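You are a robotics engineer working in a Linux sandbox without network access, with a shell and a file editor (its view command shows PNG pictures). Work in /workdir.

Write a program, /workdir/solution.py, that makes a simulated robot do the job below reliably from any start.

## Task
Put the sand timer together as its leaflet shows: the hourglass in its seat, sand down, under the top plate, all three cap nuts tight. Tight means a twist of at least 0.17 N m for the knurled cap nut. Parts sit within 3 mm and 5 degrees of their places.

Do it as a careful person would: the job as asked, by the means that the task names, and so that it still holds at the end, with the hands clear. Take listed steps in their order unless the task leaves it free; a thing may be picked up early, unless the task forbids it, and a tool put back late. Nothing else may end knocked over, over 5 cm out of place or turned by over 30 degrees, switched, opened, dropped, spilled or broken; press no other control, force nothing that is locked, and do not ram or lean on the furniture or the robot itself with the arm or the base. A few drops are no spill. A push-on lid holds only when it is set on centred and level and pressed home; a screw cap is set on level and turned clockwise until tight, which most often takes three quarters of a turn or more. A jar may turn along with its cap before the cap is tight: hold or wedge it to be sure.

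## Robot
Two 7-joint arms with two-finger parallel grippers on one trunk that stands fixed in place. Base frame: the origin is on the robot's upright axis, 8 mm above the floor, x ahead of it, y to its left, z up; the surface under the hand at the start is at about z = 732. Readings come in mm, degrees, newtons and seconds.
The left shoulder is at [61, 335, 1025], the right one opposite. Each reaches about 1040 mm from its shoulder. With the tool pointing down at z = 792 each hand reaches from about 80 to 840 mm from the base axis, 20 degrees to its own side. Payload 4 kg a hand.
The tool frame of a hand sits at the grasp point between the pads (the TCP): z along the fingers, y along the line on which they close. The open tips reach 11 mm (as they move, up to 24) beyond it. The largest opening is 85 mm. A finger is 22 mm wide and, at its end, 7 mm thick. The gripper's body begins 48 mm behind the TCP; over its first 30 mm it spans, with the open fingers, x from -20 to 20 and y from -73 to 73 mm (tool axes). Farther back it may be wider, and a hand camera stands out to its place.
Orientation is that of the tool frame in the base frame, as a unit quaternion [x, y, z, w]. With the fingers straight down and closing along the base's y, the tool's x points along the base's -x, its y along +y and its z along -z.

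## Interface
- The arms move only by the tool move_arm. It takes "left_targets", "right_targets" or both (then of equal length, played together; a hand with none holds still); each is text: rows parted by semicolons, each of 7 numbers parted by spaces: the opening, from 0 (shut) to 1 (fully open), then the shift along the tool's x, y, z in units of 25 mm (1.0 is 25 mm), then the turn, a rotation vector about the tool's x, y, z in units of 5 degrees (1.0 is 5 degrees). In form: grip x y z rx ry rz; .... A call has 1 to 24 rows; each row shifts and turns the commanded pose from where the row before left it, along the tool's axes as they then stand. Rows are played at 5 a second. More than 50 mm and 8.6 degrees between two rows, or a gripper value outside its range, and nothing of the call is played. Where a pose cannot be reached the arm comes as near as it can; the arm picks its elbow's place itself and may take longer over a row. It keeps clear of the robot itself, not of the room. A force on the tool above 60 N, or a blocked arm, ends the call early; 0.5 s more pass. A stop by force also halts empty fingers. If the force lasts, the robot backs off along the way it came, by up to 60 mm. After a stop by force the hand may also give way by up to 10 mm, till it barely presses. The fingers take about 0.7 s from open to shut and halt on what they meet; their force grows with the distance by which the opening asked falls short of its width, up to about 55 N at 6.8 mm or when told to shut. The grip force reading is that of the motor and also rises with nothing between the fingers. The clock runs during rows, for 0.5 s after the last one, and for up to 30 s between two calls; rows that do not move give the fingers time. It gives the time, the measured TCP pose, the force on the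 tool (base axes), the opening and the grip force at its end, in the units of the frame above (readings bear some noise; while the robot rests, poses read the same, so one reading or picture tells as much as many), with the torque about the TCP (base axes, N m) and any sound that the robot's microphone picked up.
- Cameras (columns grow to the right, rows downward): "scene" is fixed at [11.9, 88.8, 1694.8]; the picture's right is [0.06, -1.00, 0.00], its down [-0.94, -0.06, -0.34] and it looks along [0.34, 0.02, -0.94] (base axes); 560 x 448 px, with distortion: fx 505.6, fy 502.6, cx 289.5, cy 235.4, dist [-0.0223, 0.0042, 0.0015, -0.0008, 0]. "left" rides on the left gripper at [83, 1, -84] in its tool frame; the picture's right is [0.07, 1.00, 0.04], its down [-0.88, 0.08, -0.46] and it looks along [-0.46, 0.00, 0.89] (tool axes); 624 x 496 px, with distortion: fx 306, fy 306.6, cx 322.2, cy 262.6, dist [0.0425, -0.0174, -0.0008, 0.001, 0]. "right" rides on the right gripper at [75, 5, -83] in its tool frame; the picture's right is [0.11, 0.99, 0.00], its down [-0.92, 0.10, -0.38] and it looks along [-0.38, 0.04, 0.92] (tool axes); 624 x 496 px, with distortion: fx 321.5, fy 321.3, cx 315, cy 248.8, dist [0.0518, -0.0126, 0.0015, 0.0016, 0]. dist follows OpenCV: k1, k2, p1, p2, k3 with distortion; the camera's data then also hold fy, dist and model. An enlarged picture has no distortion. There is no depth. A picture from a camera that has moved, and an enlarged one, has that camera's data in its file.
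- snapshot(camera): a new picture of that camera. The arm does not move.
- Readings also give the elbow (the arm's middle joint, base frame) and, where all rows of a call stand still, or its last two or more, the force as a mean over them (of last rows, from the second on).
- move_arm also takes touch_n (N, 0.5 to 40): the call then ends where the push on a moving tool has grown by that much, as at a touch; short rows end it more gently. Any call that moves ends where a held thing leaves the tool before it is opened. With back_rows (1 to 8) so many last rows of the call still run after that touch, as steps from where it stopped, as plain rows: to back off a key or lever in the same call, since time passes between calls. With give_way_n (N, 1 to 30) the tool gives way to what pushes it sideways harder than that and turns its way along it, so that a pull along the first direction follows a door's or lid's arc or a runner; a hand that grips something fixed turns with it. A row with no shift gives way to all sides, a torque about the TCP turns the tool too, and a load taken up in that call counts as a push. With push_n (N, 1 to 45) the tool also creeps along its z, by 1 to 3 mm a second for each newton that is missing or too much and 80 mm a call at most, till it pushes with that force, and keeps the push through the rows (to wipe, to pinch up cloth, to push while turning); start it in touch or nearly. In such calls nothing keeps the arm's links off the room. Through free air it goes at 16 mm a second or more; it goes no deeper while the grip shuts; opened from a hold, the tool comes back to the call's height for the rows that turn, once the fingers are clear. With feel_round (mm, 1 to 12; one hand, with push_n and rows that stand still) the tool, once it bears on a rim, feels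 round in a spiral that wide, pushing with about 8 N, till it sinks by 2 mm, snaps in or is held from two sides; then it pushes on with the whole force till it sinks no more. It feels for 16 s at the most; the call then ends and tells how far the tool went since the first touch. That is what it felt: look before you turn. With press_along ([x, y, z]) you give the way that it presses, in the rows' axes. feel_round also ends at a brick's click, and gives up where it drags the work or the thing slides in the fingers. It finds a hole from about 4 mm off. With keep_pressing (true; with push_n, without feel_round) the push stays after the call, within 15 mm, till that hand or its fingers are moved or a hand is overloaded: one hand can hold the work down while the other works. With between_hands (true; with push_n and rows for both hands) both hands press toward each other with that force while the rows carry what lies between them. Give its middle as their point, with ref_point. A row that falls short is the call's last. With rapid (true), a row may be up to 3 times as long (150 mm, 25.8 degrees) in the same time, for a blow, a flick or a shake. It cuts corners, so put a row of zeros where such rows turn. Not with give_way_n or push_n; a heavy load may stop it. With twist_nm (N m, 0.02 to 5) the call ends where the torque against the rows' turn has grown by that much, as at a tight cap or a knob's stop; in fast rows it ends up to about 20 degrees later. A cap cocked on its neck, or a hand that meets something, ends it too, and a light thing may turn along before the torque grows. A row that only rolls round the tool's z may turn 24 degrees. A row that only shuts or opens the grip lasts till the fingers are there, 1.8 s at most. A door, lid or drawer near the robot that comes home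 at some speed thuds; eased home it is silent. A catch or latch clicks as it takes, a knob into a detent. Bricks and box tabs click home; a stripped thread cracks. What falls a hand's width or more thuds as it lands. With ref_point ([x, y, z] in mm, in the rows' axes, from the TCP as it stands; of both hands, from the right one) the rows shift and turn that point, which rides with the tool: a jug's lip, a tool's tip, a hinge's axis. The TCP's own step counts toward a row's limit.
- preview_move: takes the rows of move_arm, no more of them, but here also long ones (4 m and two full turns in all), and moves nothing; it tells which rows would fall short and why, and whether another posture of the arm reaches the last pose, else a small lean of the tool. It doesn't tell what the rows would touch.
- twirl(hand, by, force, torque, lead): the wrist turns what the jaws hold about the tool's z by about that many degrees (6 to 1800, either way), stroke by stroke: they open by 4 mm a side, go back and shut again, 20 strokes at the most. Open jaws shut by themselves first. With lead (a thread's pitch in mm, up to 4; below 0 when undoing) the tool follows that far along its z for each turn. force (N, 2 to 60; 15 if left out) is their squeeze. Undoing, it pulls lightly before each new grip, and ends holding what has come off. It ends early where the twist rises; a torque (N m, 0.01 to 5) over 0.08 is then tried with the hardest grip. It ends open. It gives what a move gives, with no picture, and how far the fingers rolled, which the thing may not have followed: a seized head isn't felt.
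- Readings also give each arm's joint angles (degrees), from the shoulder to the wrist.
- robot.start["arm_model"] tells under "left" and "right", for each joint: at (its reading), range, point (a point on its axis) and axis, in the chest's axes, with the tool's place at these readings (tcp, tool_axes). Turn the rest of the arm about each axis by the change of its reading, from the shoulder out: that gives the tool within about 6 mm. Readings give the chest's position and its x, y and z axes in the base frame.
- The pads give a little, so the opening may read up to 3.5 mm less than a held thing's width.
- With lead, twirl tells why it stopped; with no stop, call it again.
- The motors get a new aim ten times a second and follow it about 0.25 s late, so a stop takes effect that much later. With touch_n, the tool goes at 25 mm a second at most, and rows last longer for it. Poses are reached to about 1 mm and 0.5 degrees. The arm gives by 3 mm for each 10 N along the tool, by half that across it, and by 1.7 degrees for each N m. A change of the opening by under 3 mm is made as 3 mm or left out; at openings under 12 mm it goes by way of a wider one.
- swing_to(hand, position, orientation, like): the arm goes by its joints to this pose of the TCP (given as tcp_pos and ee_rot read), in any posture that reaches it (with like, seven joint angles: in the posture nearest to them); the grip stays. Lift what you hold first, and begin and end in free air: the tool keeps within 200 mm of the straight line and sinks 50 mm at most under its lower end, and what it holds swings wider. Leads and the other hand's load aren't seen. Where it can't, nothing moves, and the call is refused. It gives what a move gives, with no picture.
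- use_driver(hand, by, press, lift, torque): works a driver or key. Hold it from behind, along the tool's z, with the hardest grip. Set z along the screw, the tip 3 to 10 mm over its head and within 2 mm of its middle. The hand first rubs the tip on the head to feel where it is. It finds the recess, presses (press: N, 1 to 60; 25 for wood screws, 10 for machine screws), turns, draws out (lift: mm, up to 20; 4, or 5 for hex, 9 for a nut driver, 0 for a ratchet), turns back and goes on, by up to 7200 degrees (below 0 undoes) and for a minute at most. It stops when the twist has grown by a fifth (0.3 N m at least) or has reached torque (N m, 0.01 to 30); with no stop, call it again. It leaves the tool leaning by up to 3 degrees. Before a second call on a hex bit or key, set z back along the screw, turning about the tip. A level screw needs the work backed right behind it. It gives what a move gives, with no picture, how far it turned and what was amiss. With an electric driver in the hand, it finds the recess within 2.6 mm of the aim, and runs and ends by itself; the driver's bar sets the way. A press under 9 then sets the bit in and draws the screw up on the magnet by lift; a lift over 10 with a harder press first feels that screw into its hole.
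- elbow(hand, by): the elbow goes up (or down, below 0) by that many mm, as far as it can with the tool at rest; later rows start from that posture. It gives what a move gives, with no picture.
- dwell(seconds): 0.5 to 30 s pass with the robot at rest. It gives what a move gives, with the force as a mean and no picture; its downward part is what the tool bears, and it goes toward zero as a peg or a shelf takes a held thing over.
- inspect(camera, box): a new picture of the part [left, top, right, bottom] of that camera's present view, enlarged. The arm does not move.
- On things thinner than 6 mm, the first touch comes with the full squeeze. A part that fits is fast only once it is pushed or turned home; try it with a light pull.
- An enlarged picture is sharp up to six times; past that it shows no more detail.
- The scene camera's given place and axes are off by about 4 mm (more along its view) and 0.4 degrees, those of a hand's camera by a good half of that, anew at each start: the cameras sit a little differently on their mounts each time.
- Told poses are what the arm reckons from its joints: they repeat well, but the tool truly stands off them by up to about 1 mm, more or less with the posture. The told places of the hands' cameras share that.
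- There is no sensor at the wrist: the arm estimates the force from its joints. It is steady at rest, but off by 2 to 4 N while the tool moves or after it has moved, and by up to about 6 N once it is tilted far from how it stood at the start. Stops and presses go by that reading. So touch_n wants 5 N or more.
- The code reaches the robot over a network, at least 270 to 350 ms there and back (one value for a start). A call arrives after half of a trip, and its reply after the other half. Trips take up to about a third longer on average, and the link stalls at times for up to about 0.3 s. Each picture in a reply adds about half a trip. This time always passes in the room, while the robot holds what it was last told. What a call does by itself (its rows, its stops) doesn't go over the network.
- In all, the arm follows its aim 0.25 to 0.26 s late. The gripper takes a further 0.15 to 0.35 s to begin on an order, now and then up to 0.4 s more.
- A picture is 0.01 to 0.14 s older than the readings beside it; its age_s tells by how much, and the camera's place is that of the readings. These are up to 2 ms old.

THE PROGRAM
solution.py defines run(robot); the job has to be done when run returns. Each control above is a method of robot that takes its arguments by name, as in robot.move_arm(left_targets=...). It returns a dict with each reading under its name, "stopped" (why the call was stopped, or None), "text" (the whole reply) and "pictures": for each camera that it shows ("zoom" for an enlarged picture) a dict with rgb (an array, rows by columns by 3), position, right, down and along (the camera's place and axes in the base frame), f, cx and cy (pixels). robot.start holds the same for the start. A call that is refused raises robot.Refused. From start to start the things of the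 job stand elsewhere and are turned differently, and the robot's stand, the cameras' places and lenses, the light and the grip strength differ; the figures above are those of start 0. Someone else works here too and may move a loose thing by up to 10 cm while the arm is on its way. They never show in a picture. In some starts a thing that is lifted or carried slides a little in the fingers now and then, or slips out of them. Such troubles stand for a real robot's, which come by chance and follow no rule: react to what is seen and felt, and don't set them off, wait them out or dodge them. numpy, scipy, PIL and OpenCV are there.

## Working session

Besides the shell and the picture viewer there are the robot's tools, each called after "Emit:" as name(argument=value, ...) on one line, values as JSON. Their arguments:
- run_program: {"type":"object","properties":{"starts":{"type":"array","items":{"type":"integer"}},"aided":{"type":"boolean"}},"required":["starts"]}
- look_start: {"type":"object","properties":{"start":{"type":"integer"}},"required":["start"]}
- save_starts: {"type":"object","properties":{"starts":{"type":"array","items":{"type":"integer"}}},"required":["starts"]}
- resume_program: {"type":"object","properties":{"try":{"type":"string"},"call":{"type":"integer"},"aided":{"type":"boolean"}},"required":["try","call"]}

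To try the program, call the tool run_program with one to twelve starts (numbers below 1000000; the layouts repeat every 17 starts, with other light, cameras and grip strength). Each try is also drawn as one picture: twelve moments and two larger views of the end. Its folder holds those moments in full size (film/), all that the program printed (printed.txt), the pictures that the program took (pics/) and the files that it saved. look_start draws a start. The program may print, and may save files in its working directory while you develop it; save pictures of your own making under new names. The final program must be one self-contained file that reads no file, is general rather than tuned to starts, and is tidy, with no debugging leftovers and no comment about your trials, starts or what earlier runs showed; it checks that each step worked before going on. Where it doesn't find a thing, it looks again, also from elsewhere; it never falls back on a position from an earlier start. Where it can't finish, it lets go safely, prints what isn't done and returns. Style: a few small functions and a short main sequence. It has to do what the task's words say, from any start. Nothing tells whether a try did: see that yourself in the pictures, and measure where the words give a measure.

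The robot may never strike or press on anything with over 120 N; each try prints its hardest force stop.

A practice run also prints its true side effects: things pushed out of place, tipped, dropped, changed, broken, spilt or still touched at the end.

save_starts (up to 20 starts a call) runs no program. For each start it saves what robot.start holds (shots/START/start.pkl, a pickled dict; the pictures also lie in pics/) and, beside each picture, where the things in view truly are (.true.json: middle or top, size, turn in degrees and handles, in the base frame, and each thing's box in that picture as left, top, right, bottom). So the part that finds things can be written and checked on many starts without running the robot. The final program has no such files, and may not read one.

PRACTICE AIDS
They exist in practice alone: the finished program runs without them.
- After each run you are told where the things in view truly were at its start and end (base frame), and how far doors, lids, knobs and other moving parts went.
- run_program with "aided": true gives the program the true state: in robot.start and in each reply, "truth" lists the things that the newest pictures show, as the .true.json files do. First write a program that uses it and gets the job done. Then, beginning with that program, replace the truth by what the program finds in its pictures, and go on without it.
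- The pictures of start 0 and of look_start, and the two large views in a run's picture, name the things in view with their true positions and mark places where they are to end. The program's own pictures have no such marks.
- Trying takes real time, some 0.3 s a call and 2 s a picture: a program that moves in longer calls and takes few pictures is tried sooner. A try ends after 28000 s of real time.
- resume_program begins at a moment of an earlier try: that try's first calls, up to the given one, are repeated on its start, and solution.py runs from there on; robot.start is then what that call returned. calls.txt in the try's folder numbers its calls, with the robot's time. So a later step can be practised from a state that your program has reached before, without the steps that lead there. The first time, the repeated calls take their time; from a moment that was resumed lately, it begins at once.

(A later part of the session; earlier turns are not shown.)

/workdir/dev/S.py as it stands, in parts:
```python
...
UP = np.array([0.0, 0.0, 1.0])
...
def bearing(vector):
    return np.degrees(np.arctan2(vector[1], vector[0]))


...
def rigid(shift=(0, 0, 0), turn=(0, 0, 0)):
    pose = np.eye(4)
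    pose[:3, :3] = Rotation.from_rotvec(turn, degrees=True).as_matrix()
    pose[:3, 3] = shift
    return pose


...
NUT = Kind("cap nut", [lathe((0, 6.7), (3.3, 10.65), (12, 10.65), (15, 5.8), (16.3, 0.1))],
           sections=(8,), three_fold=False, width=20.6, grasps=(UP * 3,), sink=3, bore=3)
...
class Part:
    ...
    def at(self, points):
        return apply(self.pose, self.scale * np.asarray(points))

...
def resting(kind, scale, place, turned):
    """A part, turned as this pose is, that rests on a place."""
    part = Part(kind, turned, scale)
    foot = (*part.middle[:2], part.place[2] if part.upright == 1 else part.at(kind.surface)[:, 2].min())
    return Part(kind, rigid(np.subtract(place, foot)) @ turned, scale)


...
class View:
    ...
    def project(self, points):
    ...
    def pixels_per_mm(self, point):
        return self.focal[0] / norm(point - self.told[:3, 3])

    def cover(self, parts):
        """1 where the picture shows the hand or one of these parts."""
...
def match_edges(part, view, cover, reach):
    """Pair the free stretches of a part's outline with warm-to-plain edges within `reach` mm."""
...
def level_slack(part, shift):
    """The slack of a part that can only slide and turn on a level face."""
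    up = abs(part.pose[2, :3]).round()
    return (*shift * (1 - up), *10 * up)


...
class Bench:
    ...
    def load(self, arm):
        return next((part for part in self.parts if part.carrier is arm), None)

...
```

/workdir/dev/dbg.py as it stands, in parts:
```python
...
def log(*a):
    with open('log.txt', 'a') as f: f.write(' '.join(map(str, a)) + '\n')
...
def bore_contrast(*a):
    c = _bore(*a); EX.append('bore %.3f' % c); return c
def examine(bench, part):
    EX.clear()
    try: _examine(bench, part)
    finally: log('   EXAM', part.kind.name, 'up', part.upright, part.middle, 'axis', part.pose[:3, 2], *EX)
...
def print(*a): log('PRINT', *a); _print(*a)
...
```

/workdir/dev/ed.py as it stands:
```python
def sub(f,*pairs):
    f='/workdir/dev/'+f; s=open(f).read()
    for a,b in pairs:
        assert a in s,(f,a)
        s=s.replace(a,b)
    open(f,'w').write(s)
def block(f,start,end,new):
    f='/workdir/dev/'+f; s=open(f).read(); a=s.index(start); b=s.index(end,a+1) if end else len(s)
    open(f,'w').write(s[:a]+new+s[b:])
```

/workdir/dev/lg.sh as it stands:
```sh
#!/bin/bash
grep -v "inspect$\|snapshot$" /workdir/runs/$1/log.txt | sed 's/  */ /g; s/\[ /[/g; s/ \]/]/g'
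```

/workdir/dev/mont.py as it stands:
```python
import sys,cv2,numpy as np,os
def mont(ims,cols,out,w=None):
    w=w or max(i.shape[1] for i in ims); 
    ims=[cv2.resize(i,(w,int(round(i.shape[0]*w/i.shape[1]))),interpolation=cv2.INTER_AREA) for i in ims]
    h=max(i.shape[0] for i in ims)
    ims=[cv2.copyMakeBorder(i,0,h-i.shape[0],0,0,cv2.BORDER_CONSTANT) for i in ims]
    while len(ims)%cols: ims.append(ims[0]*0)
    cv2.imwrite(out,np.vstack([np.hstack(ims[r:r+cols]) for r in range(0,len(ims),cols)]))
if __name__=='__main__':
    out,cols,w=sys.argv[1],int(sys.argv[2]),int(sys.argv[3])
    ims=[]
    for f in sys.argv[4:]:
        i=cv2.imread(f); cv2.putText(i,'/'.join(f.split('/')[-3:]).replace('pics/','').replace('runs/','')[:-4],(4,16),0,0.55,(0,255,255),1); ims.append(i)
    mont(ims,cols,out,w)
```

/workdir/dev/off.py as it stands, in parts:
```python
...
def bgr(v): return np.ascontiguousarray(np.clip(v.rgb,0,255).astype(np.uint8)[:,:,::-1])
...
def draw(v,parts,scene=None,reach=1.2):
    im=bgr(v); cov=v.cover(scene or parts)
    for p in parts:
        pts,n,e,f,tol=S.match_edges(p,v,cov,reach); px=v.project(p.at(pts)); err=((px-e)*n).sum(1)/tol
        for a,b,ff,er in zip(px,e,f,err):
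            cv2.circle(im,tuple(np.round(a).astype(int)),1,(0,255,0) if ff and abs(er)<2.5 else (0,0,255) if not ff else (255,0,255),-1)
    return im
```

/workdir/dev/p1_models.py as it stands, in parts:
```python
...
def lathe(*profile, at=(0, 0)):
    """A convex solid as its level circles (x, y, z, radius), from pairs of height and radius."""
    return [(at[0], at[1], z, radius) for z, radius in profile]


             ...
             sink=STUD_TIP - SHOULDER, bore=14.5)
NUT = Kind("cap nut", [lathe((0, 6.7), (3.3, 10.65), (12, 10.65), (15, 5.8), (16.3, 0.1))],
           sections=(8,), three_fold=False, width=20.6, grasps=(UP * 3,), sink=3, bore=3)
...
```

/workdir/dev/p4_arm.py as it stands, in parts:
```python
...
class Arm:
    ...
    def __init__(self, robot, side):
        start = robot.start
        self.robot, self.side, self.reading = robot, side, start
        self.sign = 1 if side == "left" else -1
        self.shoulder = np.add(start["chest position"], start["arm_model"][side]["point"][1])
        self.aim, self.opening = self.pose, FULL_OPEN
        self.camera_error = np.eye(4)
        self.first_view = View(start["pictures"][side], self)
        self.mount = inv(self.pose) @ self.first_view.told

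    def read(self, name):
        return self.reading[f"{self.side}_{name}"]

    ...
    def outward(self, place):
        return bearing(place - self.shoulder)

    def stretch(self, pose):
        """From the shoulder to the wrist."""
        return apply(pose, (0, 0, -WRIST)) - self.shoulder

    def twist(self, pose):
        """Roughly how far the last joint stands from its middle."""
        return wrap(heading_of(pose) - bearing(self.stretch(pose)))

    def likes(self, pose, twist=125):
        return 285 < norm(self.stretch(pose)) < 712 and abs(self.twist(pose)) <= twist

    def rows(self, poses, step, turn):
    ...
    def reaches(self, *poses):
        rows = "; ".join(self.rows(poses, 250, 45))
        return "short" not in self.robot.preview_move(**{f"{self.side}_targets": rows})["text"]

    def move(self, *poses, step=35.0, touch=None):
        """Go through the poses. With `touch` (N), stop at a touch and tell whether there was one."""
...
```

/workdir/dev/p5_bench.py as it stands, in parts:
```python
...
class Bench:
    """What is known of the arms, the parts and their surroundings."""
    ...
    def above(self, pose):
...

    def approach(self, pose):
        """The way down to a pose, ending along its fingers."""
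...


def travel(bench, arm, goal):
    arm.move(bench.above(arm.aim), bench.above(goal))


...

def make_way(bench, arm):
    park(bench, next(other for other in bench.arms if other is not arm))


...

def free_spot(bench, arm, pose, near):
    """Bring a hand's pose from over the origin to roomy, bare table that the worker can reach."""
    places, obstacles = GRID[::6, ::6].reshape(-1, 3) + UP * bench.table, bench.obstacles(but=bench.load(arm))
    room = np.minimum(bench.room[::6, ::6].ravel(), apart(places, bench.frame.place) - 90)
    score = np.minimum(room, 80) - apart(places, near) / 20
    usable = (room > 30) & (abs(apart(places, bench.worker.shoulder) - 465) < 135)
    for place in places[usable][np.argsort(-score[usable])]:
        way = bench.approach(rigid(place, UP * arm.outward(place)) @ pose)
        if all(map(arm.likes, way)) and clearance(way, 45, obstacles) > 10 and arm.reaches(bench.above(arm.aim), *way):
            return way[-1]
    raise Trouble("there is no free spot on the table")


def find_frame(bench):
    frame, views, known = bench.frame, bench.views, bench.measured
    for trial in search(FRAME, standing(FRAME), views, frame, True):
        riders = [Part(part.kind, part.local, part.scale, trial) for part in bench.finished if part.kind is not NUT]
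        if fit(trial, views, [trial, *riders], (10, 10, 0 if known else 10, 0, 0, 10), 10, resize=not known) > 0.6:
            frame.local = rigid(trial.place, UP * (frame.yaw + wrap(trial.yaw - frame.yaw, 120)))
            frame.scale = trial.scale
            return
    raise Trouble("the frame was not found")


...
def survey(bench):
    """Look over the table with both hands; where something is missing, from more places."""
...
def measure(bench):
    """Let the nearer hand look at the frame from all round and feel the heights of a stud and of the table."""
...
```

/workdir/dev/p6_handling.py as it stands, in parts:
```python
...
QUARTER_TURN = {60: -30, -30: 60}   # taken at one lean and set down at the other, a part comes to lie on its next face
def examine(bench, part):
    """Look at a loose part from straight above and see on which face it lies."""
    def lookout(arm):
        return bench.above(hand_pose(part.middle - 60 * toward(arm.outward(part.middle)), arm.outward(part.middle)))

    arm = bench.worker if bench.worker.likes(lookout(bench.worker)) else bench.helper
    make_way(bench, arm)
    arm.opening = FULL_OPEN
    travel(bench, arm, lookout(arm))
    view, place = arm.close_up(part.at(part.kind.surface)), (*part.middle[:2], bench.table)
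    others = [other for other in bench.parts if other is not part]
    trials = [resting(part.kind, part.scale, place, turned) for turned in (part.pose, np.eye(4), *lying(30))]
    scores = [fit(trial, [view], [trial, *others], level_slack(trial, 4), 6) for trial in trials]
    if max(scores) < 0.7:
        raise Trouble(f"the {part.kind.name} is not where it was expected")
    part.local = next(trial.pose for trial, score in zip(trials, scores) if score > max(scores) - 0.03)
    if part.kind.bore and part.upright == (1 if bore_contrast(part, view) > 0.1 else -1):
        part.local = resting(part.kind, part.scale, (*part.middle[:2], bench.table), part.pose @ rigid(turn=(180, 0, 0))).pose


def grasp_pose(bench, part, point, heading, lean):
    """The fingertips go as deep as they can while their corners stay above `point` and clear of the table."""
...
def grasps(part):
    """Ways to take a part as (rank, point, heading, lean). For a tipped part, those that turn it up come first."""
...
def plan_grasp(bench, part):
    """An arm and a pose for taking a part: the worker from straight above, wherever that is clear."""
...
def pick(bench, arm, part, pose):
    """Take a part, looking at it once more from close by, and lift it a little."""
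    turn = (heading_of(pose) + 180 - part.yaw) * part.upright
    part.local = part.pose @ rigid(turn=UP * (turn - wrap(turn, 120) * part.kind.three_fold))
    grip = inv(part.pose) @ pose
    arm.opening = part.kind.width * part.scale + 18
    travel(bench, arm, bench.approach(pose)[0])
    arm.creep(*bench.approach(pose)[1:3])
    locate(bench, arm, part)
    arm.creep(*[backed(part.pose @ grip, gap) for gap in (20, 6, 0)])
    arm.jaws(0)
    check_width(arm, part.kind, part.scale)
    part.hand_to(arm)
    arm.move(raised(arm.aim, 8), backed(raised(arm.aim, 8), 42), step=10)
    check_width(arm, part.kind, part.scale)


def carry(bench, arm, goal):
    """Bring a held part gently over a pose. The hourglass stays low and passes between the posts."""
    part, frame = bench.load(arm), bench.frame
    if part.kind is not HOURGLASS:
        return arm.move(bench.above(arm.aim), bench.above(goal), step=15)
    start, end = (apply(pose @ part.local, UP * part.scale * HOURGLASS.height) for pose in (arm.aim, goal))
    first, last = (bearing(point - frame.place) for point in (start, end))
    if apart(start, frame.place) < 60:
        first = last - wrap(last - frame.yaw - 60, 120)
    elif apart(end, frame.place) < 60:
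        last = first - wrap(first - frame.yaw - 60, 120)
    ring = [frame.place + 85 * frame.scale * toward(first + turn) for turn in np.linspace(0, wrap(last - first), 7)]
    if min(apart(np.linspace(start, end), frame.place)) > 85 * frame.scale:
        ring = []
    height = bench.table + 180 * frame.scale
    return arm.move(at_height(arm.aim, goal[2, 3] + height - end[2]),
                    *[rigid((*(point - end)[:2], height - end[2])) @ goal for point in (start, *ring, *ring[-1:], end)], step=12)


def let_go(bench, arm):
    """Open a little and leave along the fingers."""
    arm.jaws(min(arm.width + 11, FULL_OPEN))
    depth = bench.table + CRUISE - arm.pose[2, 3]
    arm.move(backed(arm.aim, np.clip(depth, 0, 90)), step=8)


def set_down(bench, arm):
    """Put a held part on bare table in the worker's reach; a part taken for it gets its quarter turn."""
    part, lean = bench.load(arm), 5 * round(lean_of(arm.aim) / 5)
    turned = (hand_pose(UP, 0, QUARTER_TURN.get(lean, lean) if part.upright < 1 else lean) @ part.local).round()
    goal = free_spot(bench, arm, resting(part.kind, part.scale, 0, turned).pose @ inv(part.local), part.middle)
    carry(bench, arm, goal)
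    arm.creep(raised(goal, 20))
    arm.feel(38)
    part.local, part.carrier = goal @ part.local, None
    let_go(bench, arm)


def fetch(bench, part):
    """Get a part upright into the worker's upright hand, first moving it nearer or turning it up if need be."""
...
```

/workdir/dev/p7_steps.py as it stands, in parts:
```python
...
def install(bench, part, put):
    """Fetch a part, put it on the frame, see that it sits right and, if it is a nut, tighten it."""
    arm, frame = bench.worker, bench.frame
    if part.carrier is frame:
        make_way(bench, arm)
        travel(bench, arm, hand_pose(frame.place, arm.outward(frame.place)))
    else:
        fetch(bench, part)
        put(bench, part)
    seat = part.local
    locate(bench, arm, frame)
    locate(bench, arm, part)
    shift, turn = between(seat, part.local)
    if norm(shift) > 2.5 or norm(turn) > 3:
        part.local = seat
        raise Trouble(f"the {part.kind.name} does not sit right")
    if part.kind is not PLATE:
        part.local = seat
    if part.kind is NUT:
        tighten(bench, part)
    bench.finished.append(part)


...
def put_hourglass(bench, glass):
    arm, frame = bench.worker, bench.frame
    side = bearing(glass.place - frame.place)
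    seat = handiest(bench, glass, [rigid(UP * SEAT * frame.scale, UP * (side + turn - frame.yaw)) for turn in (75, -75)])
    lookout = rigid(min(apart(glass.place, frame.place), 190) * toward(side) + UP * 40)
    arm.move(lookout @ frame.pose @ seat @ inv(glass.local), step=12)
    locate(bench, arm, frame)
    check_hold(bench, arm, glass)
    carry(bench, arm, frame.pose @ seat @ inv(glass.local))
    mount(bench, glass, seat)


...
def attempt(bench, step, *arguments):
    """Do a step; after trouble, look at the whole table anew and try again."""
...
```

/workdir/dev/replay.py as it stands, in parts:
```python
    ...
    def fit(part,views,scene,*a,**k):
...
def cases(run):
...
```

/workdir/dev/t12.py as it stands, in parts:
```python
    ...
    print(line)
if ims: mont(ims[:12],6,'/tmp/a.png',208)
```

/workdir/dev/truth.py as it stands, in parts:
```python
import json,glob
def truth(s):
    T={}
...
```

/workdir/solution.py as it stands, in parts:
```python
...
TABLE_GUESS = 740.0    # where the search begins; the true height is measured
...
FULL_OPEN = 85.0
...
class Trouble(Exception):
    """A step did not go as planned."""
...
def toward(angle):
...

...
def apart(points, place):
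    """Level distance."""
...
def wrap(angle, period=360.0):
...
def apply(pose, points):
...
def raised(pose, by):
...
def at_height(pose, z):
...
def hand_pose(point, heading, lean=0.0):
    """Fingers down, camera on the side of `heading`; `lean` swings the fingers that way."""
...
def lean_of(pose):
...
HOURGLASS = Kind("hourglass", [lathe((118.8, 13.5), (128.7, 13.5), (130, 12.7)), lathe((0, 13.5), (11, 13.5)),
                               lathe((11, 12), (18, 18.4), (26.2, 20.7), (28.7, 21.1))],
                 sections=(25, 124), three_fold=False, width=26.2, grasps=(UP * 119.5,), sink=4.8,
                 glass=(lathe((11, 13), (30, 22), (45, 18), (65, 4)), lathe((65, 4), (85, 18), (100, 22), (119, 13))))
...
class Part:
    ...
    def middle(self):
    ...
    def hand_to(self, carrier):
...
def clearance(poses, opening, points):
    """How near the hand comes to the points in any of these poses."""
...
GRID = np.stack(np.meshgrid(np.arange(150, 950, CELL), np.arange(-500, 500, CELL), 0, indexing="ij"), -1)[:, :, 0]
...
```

```bash
cd /workdir && for r in 018_start3 018_start1; do dev/lg.sh $r | grep "EXAM\|reach)\|out of reach\|short\|TIPPED\|SURV\|CAL\|measure.*feel" | cut -c1-330; done; python3 - <<'E'
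import pickle
rec=pickle.load(open('/workdir/runs/018_start3/rec.pkl','rb'))
print(rec[0][2]['arm_model']['right'])
for n,k,r in rec:
    if 'out of reach' in r['text']: print(r['right_joint angles'])
E
```

```text
 CAL q0.97 [474.66 -15.99 743.52] -8.6 s0.983 [-1.07 -0.62 -1.37] [0.01 -0.16 0.09]
 CAL q1.00 [474.1 -15.72 743.68] -8.6 s0.997 [-1.15 -1.64 -3.11] [-0.22 -0.15 0.13]
35 _run>measure>touch_height>feel r t79 [511.7, -18.8, 922.7] h37.6 l-0.0 F [0.8, 0.5, -0.2] w 0.0 33.2 q7 -17.5 ez 1328.0 stopped in row 18 (right hand): TOUCH 
40 _run>measure>touch_height>feel r t96 [359.7, 130.4, 763.5] h57.2 l0.1 F [0.6, 1.4, 1.2] w 0.0 32.8 q7 -28.2 ez 1256.9 stopped in row 16 (right hand): TOUCH 
 CAL q1.00 [474.12 -15.7 740.] -8.6 s1.001 [-2.26 -0.04 2.28] [0.03 -0.04 -0.18]
 EXAM cap nut up -1 [345.28 -150.2 748.16] axis [-0. -0. -1.] 1.00 1.00 0.48 0.51 0.49 0.47 0.55 0.56 0.54 0.46 0.51 0.47 0.42 0.48 bore 0.125
43 _run>plan_grasp>reaches preview_move right hand would fall short: row 3, 4, 5 (row 3: the arm would meet the robot's body; short by 18.0 mm and 0.0 degrees; another posture of the arm rea
 EXAM cap nut up 0 [286.96 -85.33 750.66] axis [-0.64 -0.77 0.] 0.83 0.48 0.44 0.83 0.83 0.41 0.27 0.28 0.32 0.75 0.79 0.49 0.34 0.30 bore 0.516
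66 _run>plan_grasp>reaches preview_move left hand would fall short: row 5, 6, 7, 8 (row 5: the arm would meet the other arm; short by 58.0 mm and 16.0 degrees; another posture of the arm rea
 EXAM cap nut up 0 [313.91 131.39 750.66] axis [-0.49 -0.87 -0.] 0.84 0.52 0.27 0.54 0.84 0.54 0.33 0.32 0.35 0.68 0.71 0.70 0.34 0.28 bore 0.578
 EXAM cap nut up -1 [375.18 -215.79 748.16] axis [0. -0. -1.] 1.00 1.00 0.51 0.49 0.47 0.52 0.53 0.48 0.49 0.57 0.56 0.47 0.50 0.59 bore 0.818
112 _run>plan_grasp>reaches preview_move right hand would fall short: row 3, 4, 5 (row 3: the arm would meet the robot's body; short by 55.0 mm and 0.0 degrees; another posture of the arm rea
115 _run>pick>creep r t298 [310.4, -150.3, 950.5] h-45.0 l59.9 F [3.1, 3.6, 0.1] w 38.9 0.1 q7 -12.6 ez 804.0 right hand out of reach, approached as far as the arm can: row 8 (row 8: the arm would meet the robot's body; short by 5.0 mm and 0.0 degrees)
PRINT TROUBLE the right arm did not arrive: out of reach
 EXAM top plate up 1 [498.88 135.96 746.31] axis [0. 0. 1.] 1.00 0.14 0.14 0.18 0.13 0.15 0.13 0.17 0.16 0.18 0.16 0.15 0.13 0.20 bore 0.020
 EXAM top plate up 1 [359.34 130.23 746.31] axis [0. -0. 1.] 1.00 1.00 0.02 0.16 0.05 0.14 0.02 0.14 0.01 0.16 0.04 0.13 0.01 0.12 bore 0.022
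160 _run>tip>pick>travel r t399 [291.1, 27.2, 985.5] h56.6 l52.2 F [-0.2, 1.4, -0.7] w 37.6 0.0 q7 122.0 ez 1410.0 right hand out of reach, approached as far as the arm can: row 9 (row 9: joint 4 at its end (1 is at the shoulder); short by 10.0 mm and 8.0 degrees)
PRINT TROUBLE the right arm did not arrive: out of reach
 EXAM hourglass up 1 [448.24 -194.17 805.08] axis [0. 0. 1.] 1.00 1.00 0.00 0.00 0.00 0.00 0.00 0.08 0.16 0.17 0.09 0.05 0.04 0.00
 EXAM hourglass up 1 [554.65 -170.04 805.08] axis [0. -0. 1.] 1.00 1.00 0.00 0.00 0.00 0.00 0.00 0.07 0.14 0.14 0.02 0.06 0.06 0.00
203 _run>tip>pick>travel r t484 [581.1, -161.1, 985.1] h18.1 l-23.3 F [0.6, 0.3, 1.5] w 43.9 0.2 q7 -7.0 ez 1241.1 right hand out of reach, approached as far as the arm can: row 5 (row 5: joint 6 at its end (1 is at the shoulder); short by 26.0 mm and 7.0 degrees)
PRINT TROUBLE the right arm did not arrive: out of reach
 CAL q0.97 [485.27 -51.26 731.37] -0.2 s0.948 [-0.15 0.07 -0.52] [-0.05 -0.07 -0.12]
 CAL q0.99 [484.96 -49.99 731.2] -0.7 s0.957 [0.14 0.04 0.03] [-0.24 -0.21 0.08]
35 _run>measure>touch_height>feel r t80 [521.0, -48.2, 908.6] h33.5 l0.0 F [-0.1, -1.2, 0.8] w 0.0 67.5 q7 -31.8 ez 1276.9 stopped in row 13 (right hand): TOUCH 
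40 _run>measure>touch_height>feel r t97 [569.3, -200.1, 755.6] h14.9 l-0.2 F [-0.2, -2.7, 1.1] w 0.0 68.0 q7 -40.8 ez 1221.0 stopped in row 13 (right hand): TOUCH 
 CAL q0.99 [485. -49.97 732.1] -0.8 s0.962 [-0.43 -0.82 -1.98] [0.08 -0.16 0.06]
 EXAM cap nut up -1 [397.54 -202.51 739.94] axis [0. -0. -1.] 1.00 1.00 0.54 0.56 0.51 0.55 0.57 0.50 0.49 0.56 0.51 0.53 0.50 0.49 bore 0.116
43 _run>plan_grasp>reaches preview_move right hand would fall short: row 3, 4, 5 (row 3: the arm would meet the robot's body; short by 45.0 mm and 0.0 degrees; another posture of the arm rea
 EXAM cap nut up 0 [494.58 -246.57 742.35] axis [-0.98 -0.21 0.] 0.82 0.52 0.84 0.77 0.42 0.40 0.34 0.44 0.81 0.75 0.40 0.31 0.36 0.46 bore 0.500
66 _run>plan_grasp>reaches preview_move left hand would fall short: row 5, 6, 7 (row 5: the arm would meet the other arm; short by 164.0 mm and 0.0 degrees; another posture of the arm reache
80 _run>set_down>carry l t197 [454.1, -251.1, 977.4] h-153.7 l-18.5 F [0.5, 1.1, 0.8] w 18.9 84.3 q7 94.7 ez 1168.9 left hand out of reach, approached as far as the arm can: row 15 (row 15: joint 4 at its end (1 is at the shoulder); short by 2.0 mm and 6.0 degrees)
PRINT TROUBLE the left arm did not arrive: out of reach
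 EXAM top plate up 1 [399.5 51.43 738.16] axis [0. 0. 1.] 1.00 0.25 0.18 0.04 0.16 0.02 0.17 0.02 0.19 0.04 0.17 0.01 0.17 0.02 bore 0.026
 EXAM top plate up 1 [406.41 -201.59 738.16] axis [-0. 0. 1.] 1.00 0.17 0.16 0.05 0.11 0.17 0.16 0.17 0.16 0.04 0.12 0.16 0.14 0.18 bore 0.028
132 _run>tip>pick>travel r t324 [313.5, -234.5, 977.7] h20.9 l32.2 F [-0.7, -3.9, 0.9] w 36.7 0.1 q7 -59.6 ez 1393.0 right hand out of reach, approached as far as the arm can: row 6 (row 6: joint 4 at its end (1 is at the shoulder); short by 6.0 mm and 5.0 degrees)
PRINT TROUBLE the right arm did not arrive: out of reach
 EXAM hourglass up 1 [627.71 -75.55 794.65] axis [0. 0. 1.] 1.00 1.00 0.00 0.00 0.00 0.00 0.00 0.07 0.18 0.17 0.10 0.07 0.00 0.00
 EXAM hourglass up 1 [601.12 -185.95 794.65] axis [0. 0. 1.] 1.00 1.00 0.00 0.00 0.00 0.00 0.02 0.12 0.20 0.15 0.04 0.07 0.00 0.00
175 _run>tip>pick>travel r t408 [612.5, -182.4, 976.8] h15.0 l-18.9 F [0.9, -2.9, -0.1] w 43.5 0.0 q7 -11.8 ez 1219.0 right hand out of reach, approached as far as the arm can: row 4 (row 4: joint 6 at its end (1 is at the shoulder); short by 13.0 mm and 4.0 degrees)
PRINT TROUBLE the right arm did not arrive: out of reach
{'at': [-3.8, 30.45, -39.38, 77.32, 19.15, 78.83, 144.61], 'range': [[-175.0, 175.0], [-126.0, 126.0], [-175.0, 175.0], [2.0, 145.0], [-175.0, 175.0], [-117.0, 117.0], [-175.0, 175.0]], 'point': [[60.0, -330.0, -128.4], [59.6, -335.4, 0.0], [165.6, -348.8, 181.4], [268.8, -350.7, 364.8], [432.6, -227.3, 326.6], [517.3, -167.1, 306.2], [517.3, -166.9, 138.7]], 'axis': [[0.0, 0.0, 1.0], [0.0662, 0.9978, 0.0], [-0.5057, 0.0336, -0.8621], [-0.4946, 0.8075, 0.3215], [-0.8006, -0.5672, 0.193], [-0.5782, 0.8159, -0.0003], [-0.0009, -0.0002, 1.0]], 'slides': [False, False, False, False, False, False, False], 'tcp':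 [517.4, -166.9, -3.3], 'tool_axes': [[-1.0, 0.0013, -0.0009], [0.0013, 1.0, 0.0002], [0.0009, 0.0002, -1.0]]}
[-86.8, -121.4, -17.2, 118.7, -55.9, 110.6, -12.6]
[-53.1, -22.7, -86.3, 145.0, -120.9, 38.2, 122.0]
[12.5, 59.5, -25.8, 27.9, 19.4, 117.9, -7.0]
```

```bash
cd /workdir/dev && python3 replay.py 018_start3 018_start1 && cat > t14.py <<'E'
from off import *
from replay import cases
ims=[]
for run in ('018_start3','018_start1'):
    best={}
    for e,part,views,scene in cases(run):
        if len(views)==1 and e['kind']=='cap nut' and abs(e['after'][2,2])<.5 and e['q']>.62 and e['q']>best.get(e['calls'][0],(0,))[0]:
            q=S.fit(part,views,scene,*e['args'],**e['kw']); im=draw(views[0],[part],scene); c=views[0].project(part.middle); r=views[0].pixels_per_mm(part.middle)*17
            im=cv2.resize(cv2.getRectSubPix(im,(int(2*r),int(2*r)),tuple(c)),(310,310),interpolation=cv2.INTER_CUBIC); cv2.putText(im,'%d %.2f'%(e['calls'][0],q),(5,25),0,.7,(255,255,0),2)
            best[e['calls'][0]]=(e['q'],im)
    ims+=[b[1] for b in best.values()]
mont(ims[:8],4,'/tmp/a.png',310)
E
python3 t14.py
```

```text
018_start3 replay ended AssertionError((43, 'move_arm', 'preview_move'))
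018_start3 26
018_start1 replay ended AssertionError((43, 'move_arm', 'preview_move'))
018_start1 26Traceback (most recent call last):
  File "/workdir/dev/t14.py", line 12, in <module>
    mont(ims[:8],4,'/tmp/a.png',310)
    ~~~~^^^^^^^^^^^^^^^^^^^^^^^^^^^^
  File "/workdir/dev/mont.py", line 5, in mont
    h=max(i.shape[0] for i in ims)
ValueError: max() iterable argument is empty
```

View /tmp/a.png

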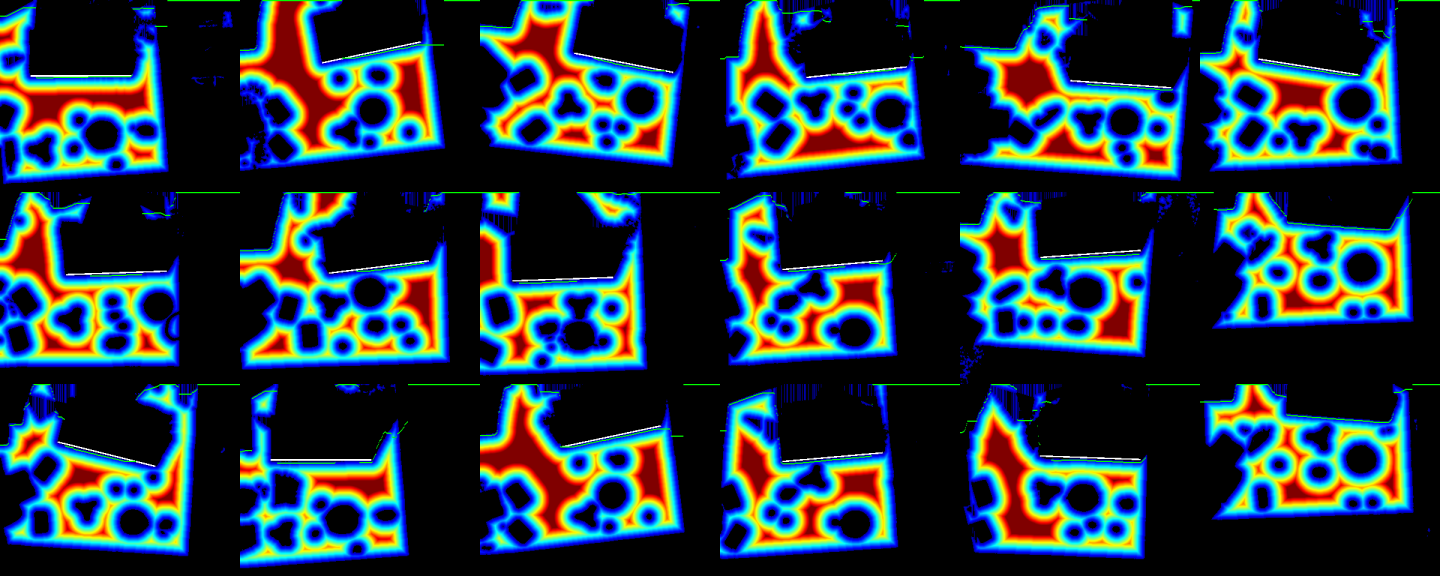

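```bash
cd /workdir/dev && rm ../runs/018*/fits.pkl; grep -B1 "EXAM cap nut up 0" ../runs/018_start3/log.txt ../runs/018_start1/log.txt | grep inspect; cat > t14.py <<'E'
from off import *
from S import *
import re
ims=[]
for run,err,s,z in (('018_start3',rigid((-2.26,-.04,2.28),(.03,-.04,-.18)),1.001,740),('018_start1',rigid((-.43,-.82,-1.98),(.08,-.16,.06)),.962,732.1)):
    arms,V=load(run); arms['right'].camera_error=err; L=open(f'../runs/{run}/log.txt').readlines()
    for a,b in zip(L,L[1:]):
        if 'EXAM cap nut up 0' in b:
            v=[v for v in V if v.call==int(a.split()[0])][0]; m,ax=[np.array(x.split(),float) for x in re.findall(r'\[(.*?)\]',b)]
            for t in (0,180):
                p=resting(NUT,s,(*m[:2],z),rigid(turn=UP*(bearing(ax)+t))@rigid(turn=(0,-90,0))); q=fit(p,[v],[p],level_slack(p,4),6)
                c=v.project(p.middle); r=v.pixels_per_mm(p.middle)*14; k=415/(2*r)
                im=cv2.warpAffine(bgr(v),np.array([[k,0,207-k*c[0]],[0,k,207-k*c[1]]]),(415,415),flags=cv2.INTER_CUBIC)
                pts,*_=match_edges(p,v,v.cover([p]),1.2)
                for x in (v.project(p.at(pts))-c)*k+207: cv2.circle(im,tuple(x.round().astype(int)),2,(255,255,0),-1)
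                cv2.putText(im,'%.2f'%q,(5,25),0,.7,(255,255,0),2); ims.append(im)
mont(ims[::2]+ims[1::2],3,'/tmp/a.png',415)
E
python3 t14.py
```

```text
../runs/018_start3/log.txt-64 _run>examine>close_up inspect
../runs/018_start3/log.txt-87 _run>examine>close_up inspect
../runs/018_start1/log.txt-64 _run>examine>close_up inspect
```

View /tmp/a.png

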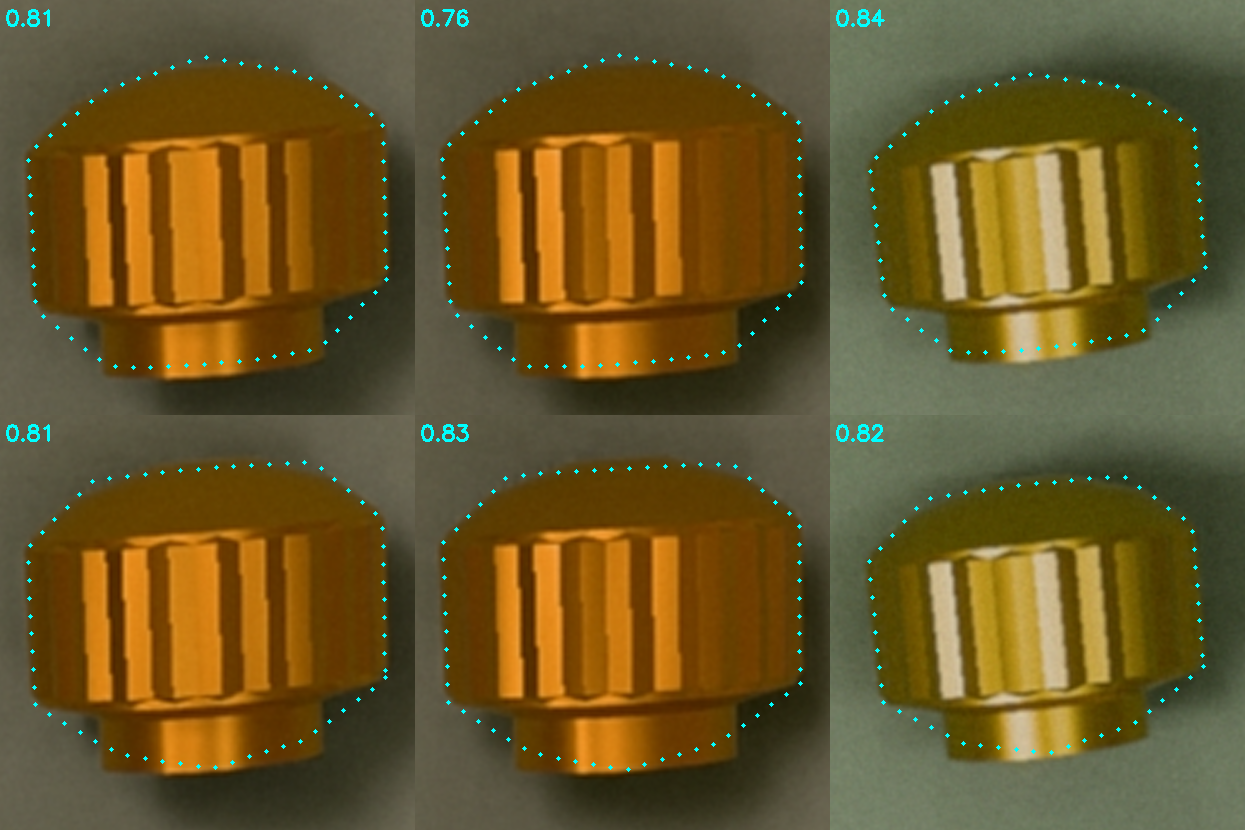

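```bash
cd /workdir/dev && python3 - <<'E'
from ed import *
sub('p1_models.py',('''[lathe((0, 6.7), (3.3, 10.65), (12, 10.65), (15, 5.8), (16.3, 0.1))],''','''[lathe((0, 6.6), (3.1, 6.6)),
                       lathe((3, 6.6), (3.9, 10.65), (12.3, 10.65), (14.6, 8), (16, 4), (16.4, 0.1))],'''))
E
python3 t14.py
```

```text
(no output)
```

View /tmp/a.png

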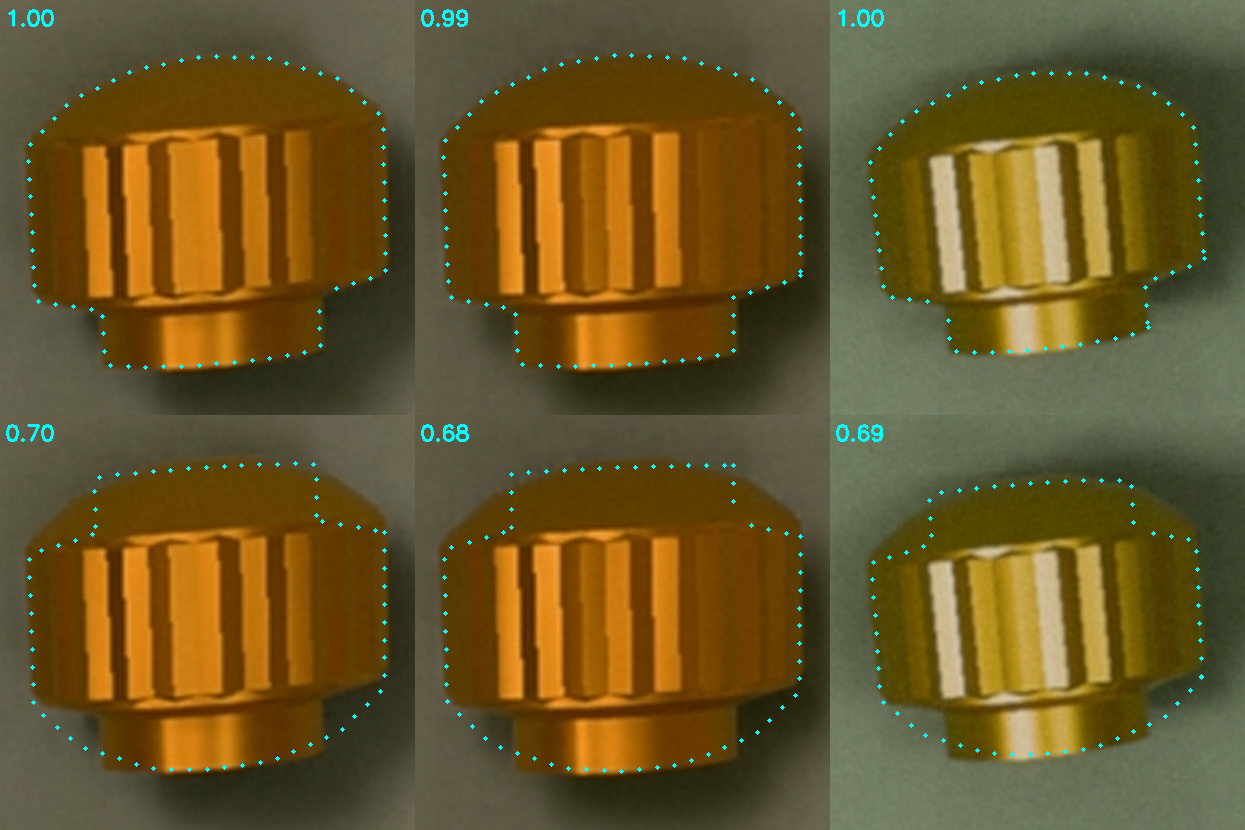

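```bash
cd /workdir/dev && python3 - <<'E'
from ed import *
sub('p4_arm.py',('''        return 285 < norm(self.stretch(pose)) < 712 and abs(self.twist(pose)) <= twist
''','''        stretch = self.stretch(pose)
        return norm(stretch[:2]) > 275 and norm(stretch) < 712 and abs(self.twist(pose)) <= twist
'''),
('''        rows = "; ".join(self.rows(poses, 250, 45))
        return "short" not in self.robot.preview_move(**{f"{self.side}_targets": rows})["text"]
''','''        choices = (self.rows(poses, 35 * coarse, 8 * coarse) for coarse in (1, 1.5, 2, 3, 5, 10))
        rows = "; ".join(next(rows for rows in choices if len(rows) <= 24))
        return "short" not in self.robot.preview_move(**{f"{self.side}_targets": rows})["text"]

    def swing(self, pose, posture):
        quaternion = Rotation.from_matrix(pose[:3, :3]).as_quat().tolist()
        self.reading = self.robot.swing_to(hand=self.side, position=pose[:3, 3].tolist(), orientation=quaternion, like=posture)
        self.aim = self.pose if self.reading["stopped"] else pose
'''))
block('p5_bench.py','def travel','def make_way','''def route(bench, arm, goal):
    """The way to over a pose. The hourglass stays low, keeps off the frame and passes between its posts."""
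    glass, frame = bench.hourglass, bench.frame
    if glass.carrier is not arm:
        return [bench.above(arm.aim), bench.above(goal)]
    start, end = (apply(pose @ glass.local, UP * glass.scale * HOURGLASS.height) for pose in (arm.aim, goal))
    first, last = (bearing(point - frame.place) for point in (start, end))
    if apart(start, frame.place) < 60:
        first = last - wrap(last - frame.yaw - 60, 120)
    elif apart(end, frame.place) < 60:
        last = first - wrap(first - frame.yaw - 60, 120)
    radius, top = 85 * frame.scale, bench.table + 180 * frame.scale
    turns = np.linspace(0, wrap(last - first), 7 if min(apart(np.linspace(start, end), frame.place)) < radius else 0)
    points = [start, *[frame.place + radius * toward(first + turn) for turn in turns], end]
    return [raised(arm.aim, top - start[2])] + [rigid(np.append(point[:2], top) - end) @ goal for point in points]


def travel(bench, arm, goal):
    arm.move(*route(bench, arm, goal), step=14 if bench.load(arm) else 35)


def park(bench, arm):
    """Bring an arm aside and into its easiest posture."""
    place = hand_pose((380, arm.sign * 520, TABLE_GUESS + 340), arm.sign * 60)
    if not np.allclose(arm.aim, place):
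        arm.move(bench.above(arm.aim))
        arm.move(place if arm.reaches(place) else raised(arm.aim, 40))
        arm.swing(place, [-25, 8, 5, 91, 0, 80, -30])


''')
block('p5_bench.py','def free_spot','def find_frame','''def free_spot(bench, arm, pose, near, turns=(0,)):
    """Bring a hand's pose from over the origin to roomy, bare table that the worker can reach."""
    places, obstacles = GRID[::8, ::8].reshape(-1, 3) + UP * bench.table, bench.obstacles(but=bench.load(arm))
    room = np.minimum(bench.room[::8, ::8].ravel(), apart(places, bench.frame.place) - 90)
    score = np.minimum(room, 80) - apart(places, near) / 20
    usable = (room > 30) & (abs(apart(places, bench.worker.shoulder) - 470) < 140)
    for place, turn in itertools.product(places[usable][np.argsort(-score[usable])], turns):
        way = bench.approach(rigid(place, UP * (arm.outward(place) - arm.sign * turn)) @ pose)
        if all(map(arm.likes, way)) and clearance(way, 45, obstacles) > 10 and arm.reaches(*route(bench, arm, way[-1]), *way[::-1]):
            return way[-1]
    raise Trouble("there is no free spot on the table")


''')
block('p6_handling.py','def carry','def let_go','')
sub('p6_handling.py',('''    def lookout(arm):
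        return bench.above(hand_pose(part.middle - 60 * toward(arm.outward(part.middle)), arm.outward(part.middle)))

    arm = bench.worker if bench.worker.likes(lookout(bench.worker)) else bench.helper
    make_way(bench, arm)
    arm.opening = FULL_OPEN
    travel(bench, arm, lookout(arm))
''','''    arm = bench.worker if apart(part.middle, bench.worker.shoulder) < 740 else bench.helper
    heading, distance = arm.outward(part.middle), np.clip(apart(part.middle, arm.shoulder) - 60, 280, 640)
    make_way(bench, arm)
    arm.opening = FULL_OPEN
    travel(bench, arm, at_height(hand_pose(arm.shoulder + distance * toward(heading), heading), bench.table))
'''),("bore_contrast(part, view) > 0.1","bore_contrast(part, view) > (0.3 if part.kind is NUT else 0.07)"),
('''    turned = (hand_pose(UP, 0, QUARTER_TURN.get(lean, lean) if part.upright < 1 else lean) @ part.local).round()
    goal = free_spot(bench, arm, resting(part.kind, part.scale, 0, turned).pose @ inv(part.local), part.middle)
    carry(bench, arm, goal)
''','''    laid = resting(part.kind, part.scale, 0, squared(hand_pose(UP, 0, QUARTER_TURN.get(lean, lean)) @ part.local))
    turns = (0, 60, -60) if laid.upright == part.upright == 1 else (70, -70, 40, -40)
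    goal = free_spot(bench, arm, laid.pose @ inv(part.local), part.middle, turns)
    travel(bench, arm, goal)
'''),
("    part, lean = bench.load(arm), 5 * round(lean_of(arm.aim) / 5)\n","    part, lean = bench.load(arm), arm.grasp_lean\n"),
("squared(hand_pose(UP, 0, QUARTER_TURN.get(lean, lean)) @ part.local))","(hand_pose(UP, 0, QUARTER_TURN.get(lean, lean)) @ part.local).round())"),
("(0, 60, -60) if laid.upright == part.upright == 1 else","(0, 60, -60) if laid.upright == 1 and abs(lean) < 30 else"),
("    part.hand_to(arm)\n","    part.hand_to(arm)\n    arm.grasp_lean = round(lean_of(pose))\n"))
sub('p4_arm.py',("self.aim, self.opening = self.pose, FULL_OPEN\n","self.aim, self.opening, self.grasp_lean = self.pose, FULL_OPEN, 0\n"))
s=open('p7_steps.py').read().replace('    carry(bench','    travel(bench'); open('p7_steps.py','w').write(s)
E
cat > flip.py <<'E'

# ==== experiment: make the program believe that a part is upside down, so that it tips it; then let it recover
def tip(bench, part):
    part.local = resting(part.kind, part.scale, (*part.middle[:2], bench.table), part.pose @ rigid(turn=(180, 0, 0))).pose
    for _ in range(3):
        was = part.upright
        arm, pose = plan_grasp(bench, part); pick(bench, arm, part, pose); set_down(bench, arm)
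        if part.upright != was: break
    part.local = resting(part.kind, part.scale, (*part.middle[:2], bench.table), part.pose @ rigid(turn=(180, 0, 0))).pose
def tip_glass(bench, part):
    arm = bench.worker
    pick(bench, arm, part, grasp_pose(bench, part, part.kind.grasps[0], arm.outward(part.place) - arm.sign * 70, -30)); set_down(bench, arm)
_locate = locate
def _run(robot):
    global locate
    bench = Bench(robot); survey(bench); measure(bench)
    for part, count in ((bench.plate, 2), (bench.hourglass, 1), (bench.nuts[0], 2)):
        try:
            for _ in range(count):
                examine(bench, part)
                if part.kind is HOURGLASS: fetch(bench, part); set_down(bench, bench.worker)
                if part.kind is NUT: locate = lambda *a, **k: None
                (tip_glass if part.kind is HOURGLASS else tip)(bench, part); locate = _locate
                keep = part.local; log('TIPPED', part.kind.name, part.middle, part.pose[:3, 2])
                try:
                    survey(bench)
                except Trouble as e: print('SURVEY', e)
                if part.kind is NUT: part = min(bench.nuts, key=lambda n: apart(n.place, keep[:3, 3]))
                log('SURVEYED', part.kind.name, part.middle, part.pose[:3, 2])
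                if apart(part.place, keep[:3, 3]) > 25: part.local = keep
            fetch(bench, part); set_down(bench, bench.worker); survey(bench)
        except (Trouble, robot.Refused) as e:
            locate = _locate; print('TROUBLE', e); attempt(bench, withdraw); attempt(bench, survey)
E
./build.sh dev/dbg.py dev/flip.py; python3 -m pyflakes ../solution.py 2>&1 | head
```

```text
1156 solution.py
python3.13: No module named pyflakes
```

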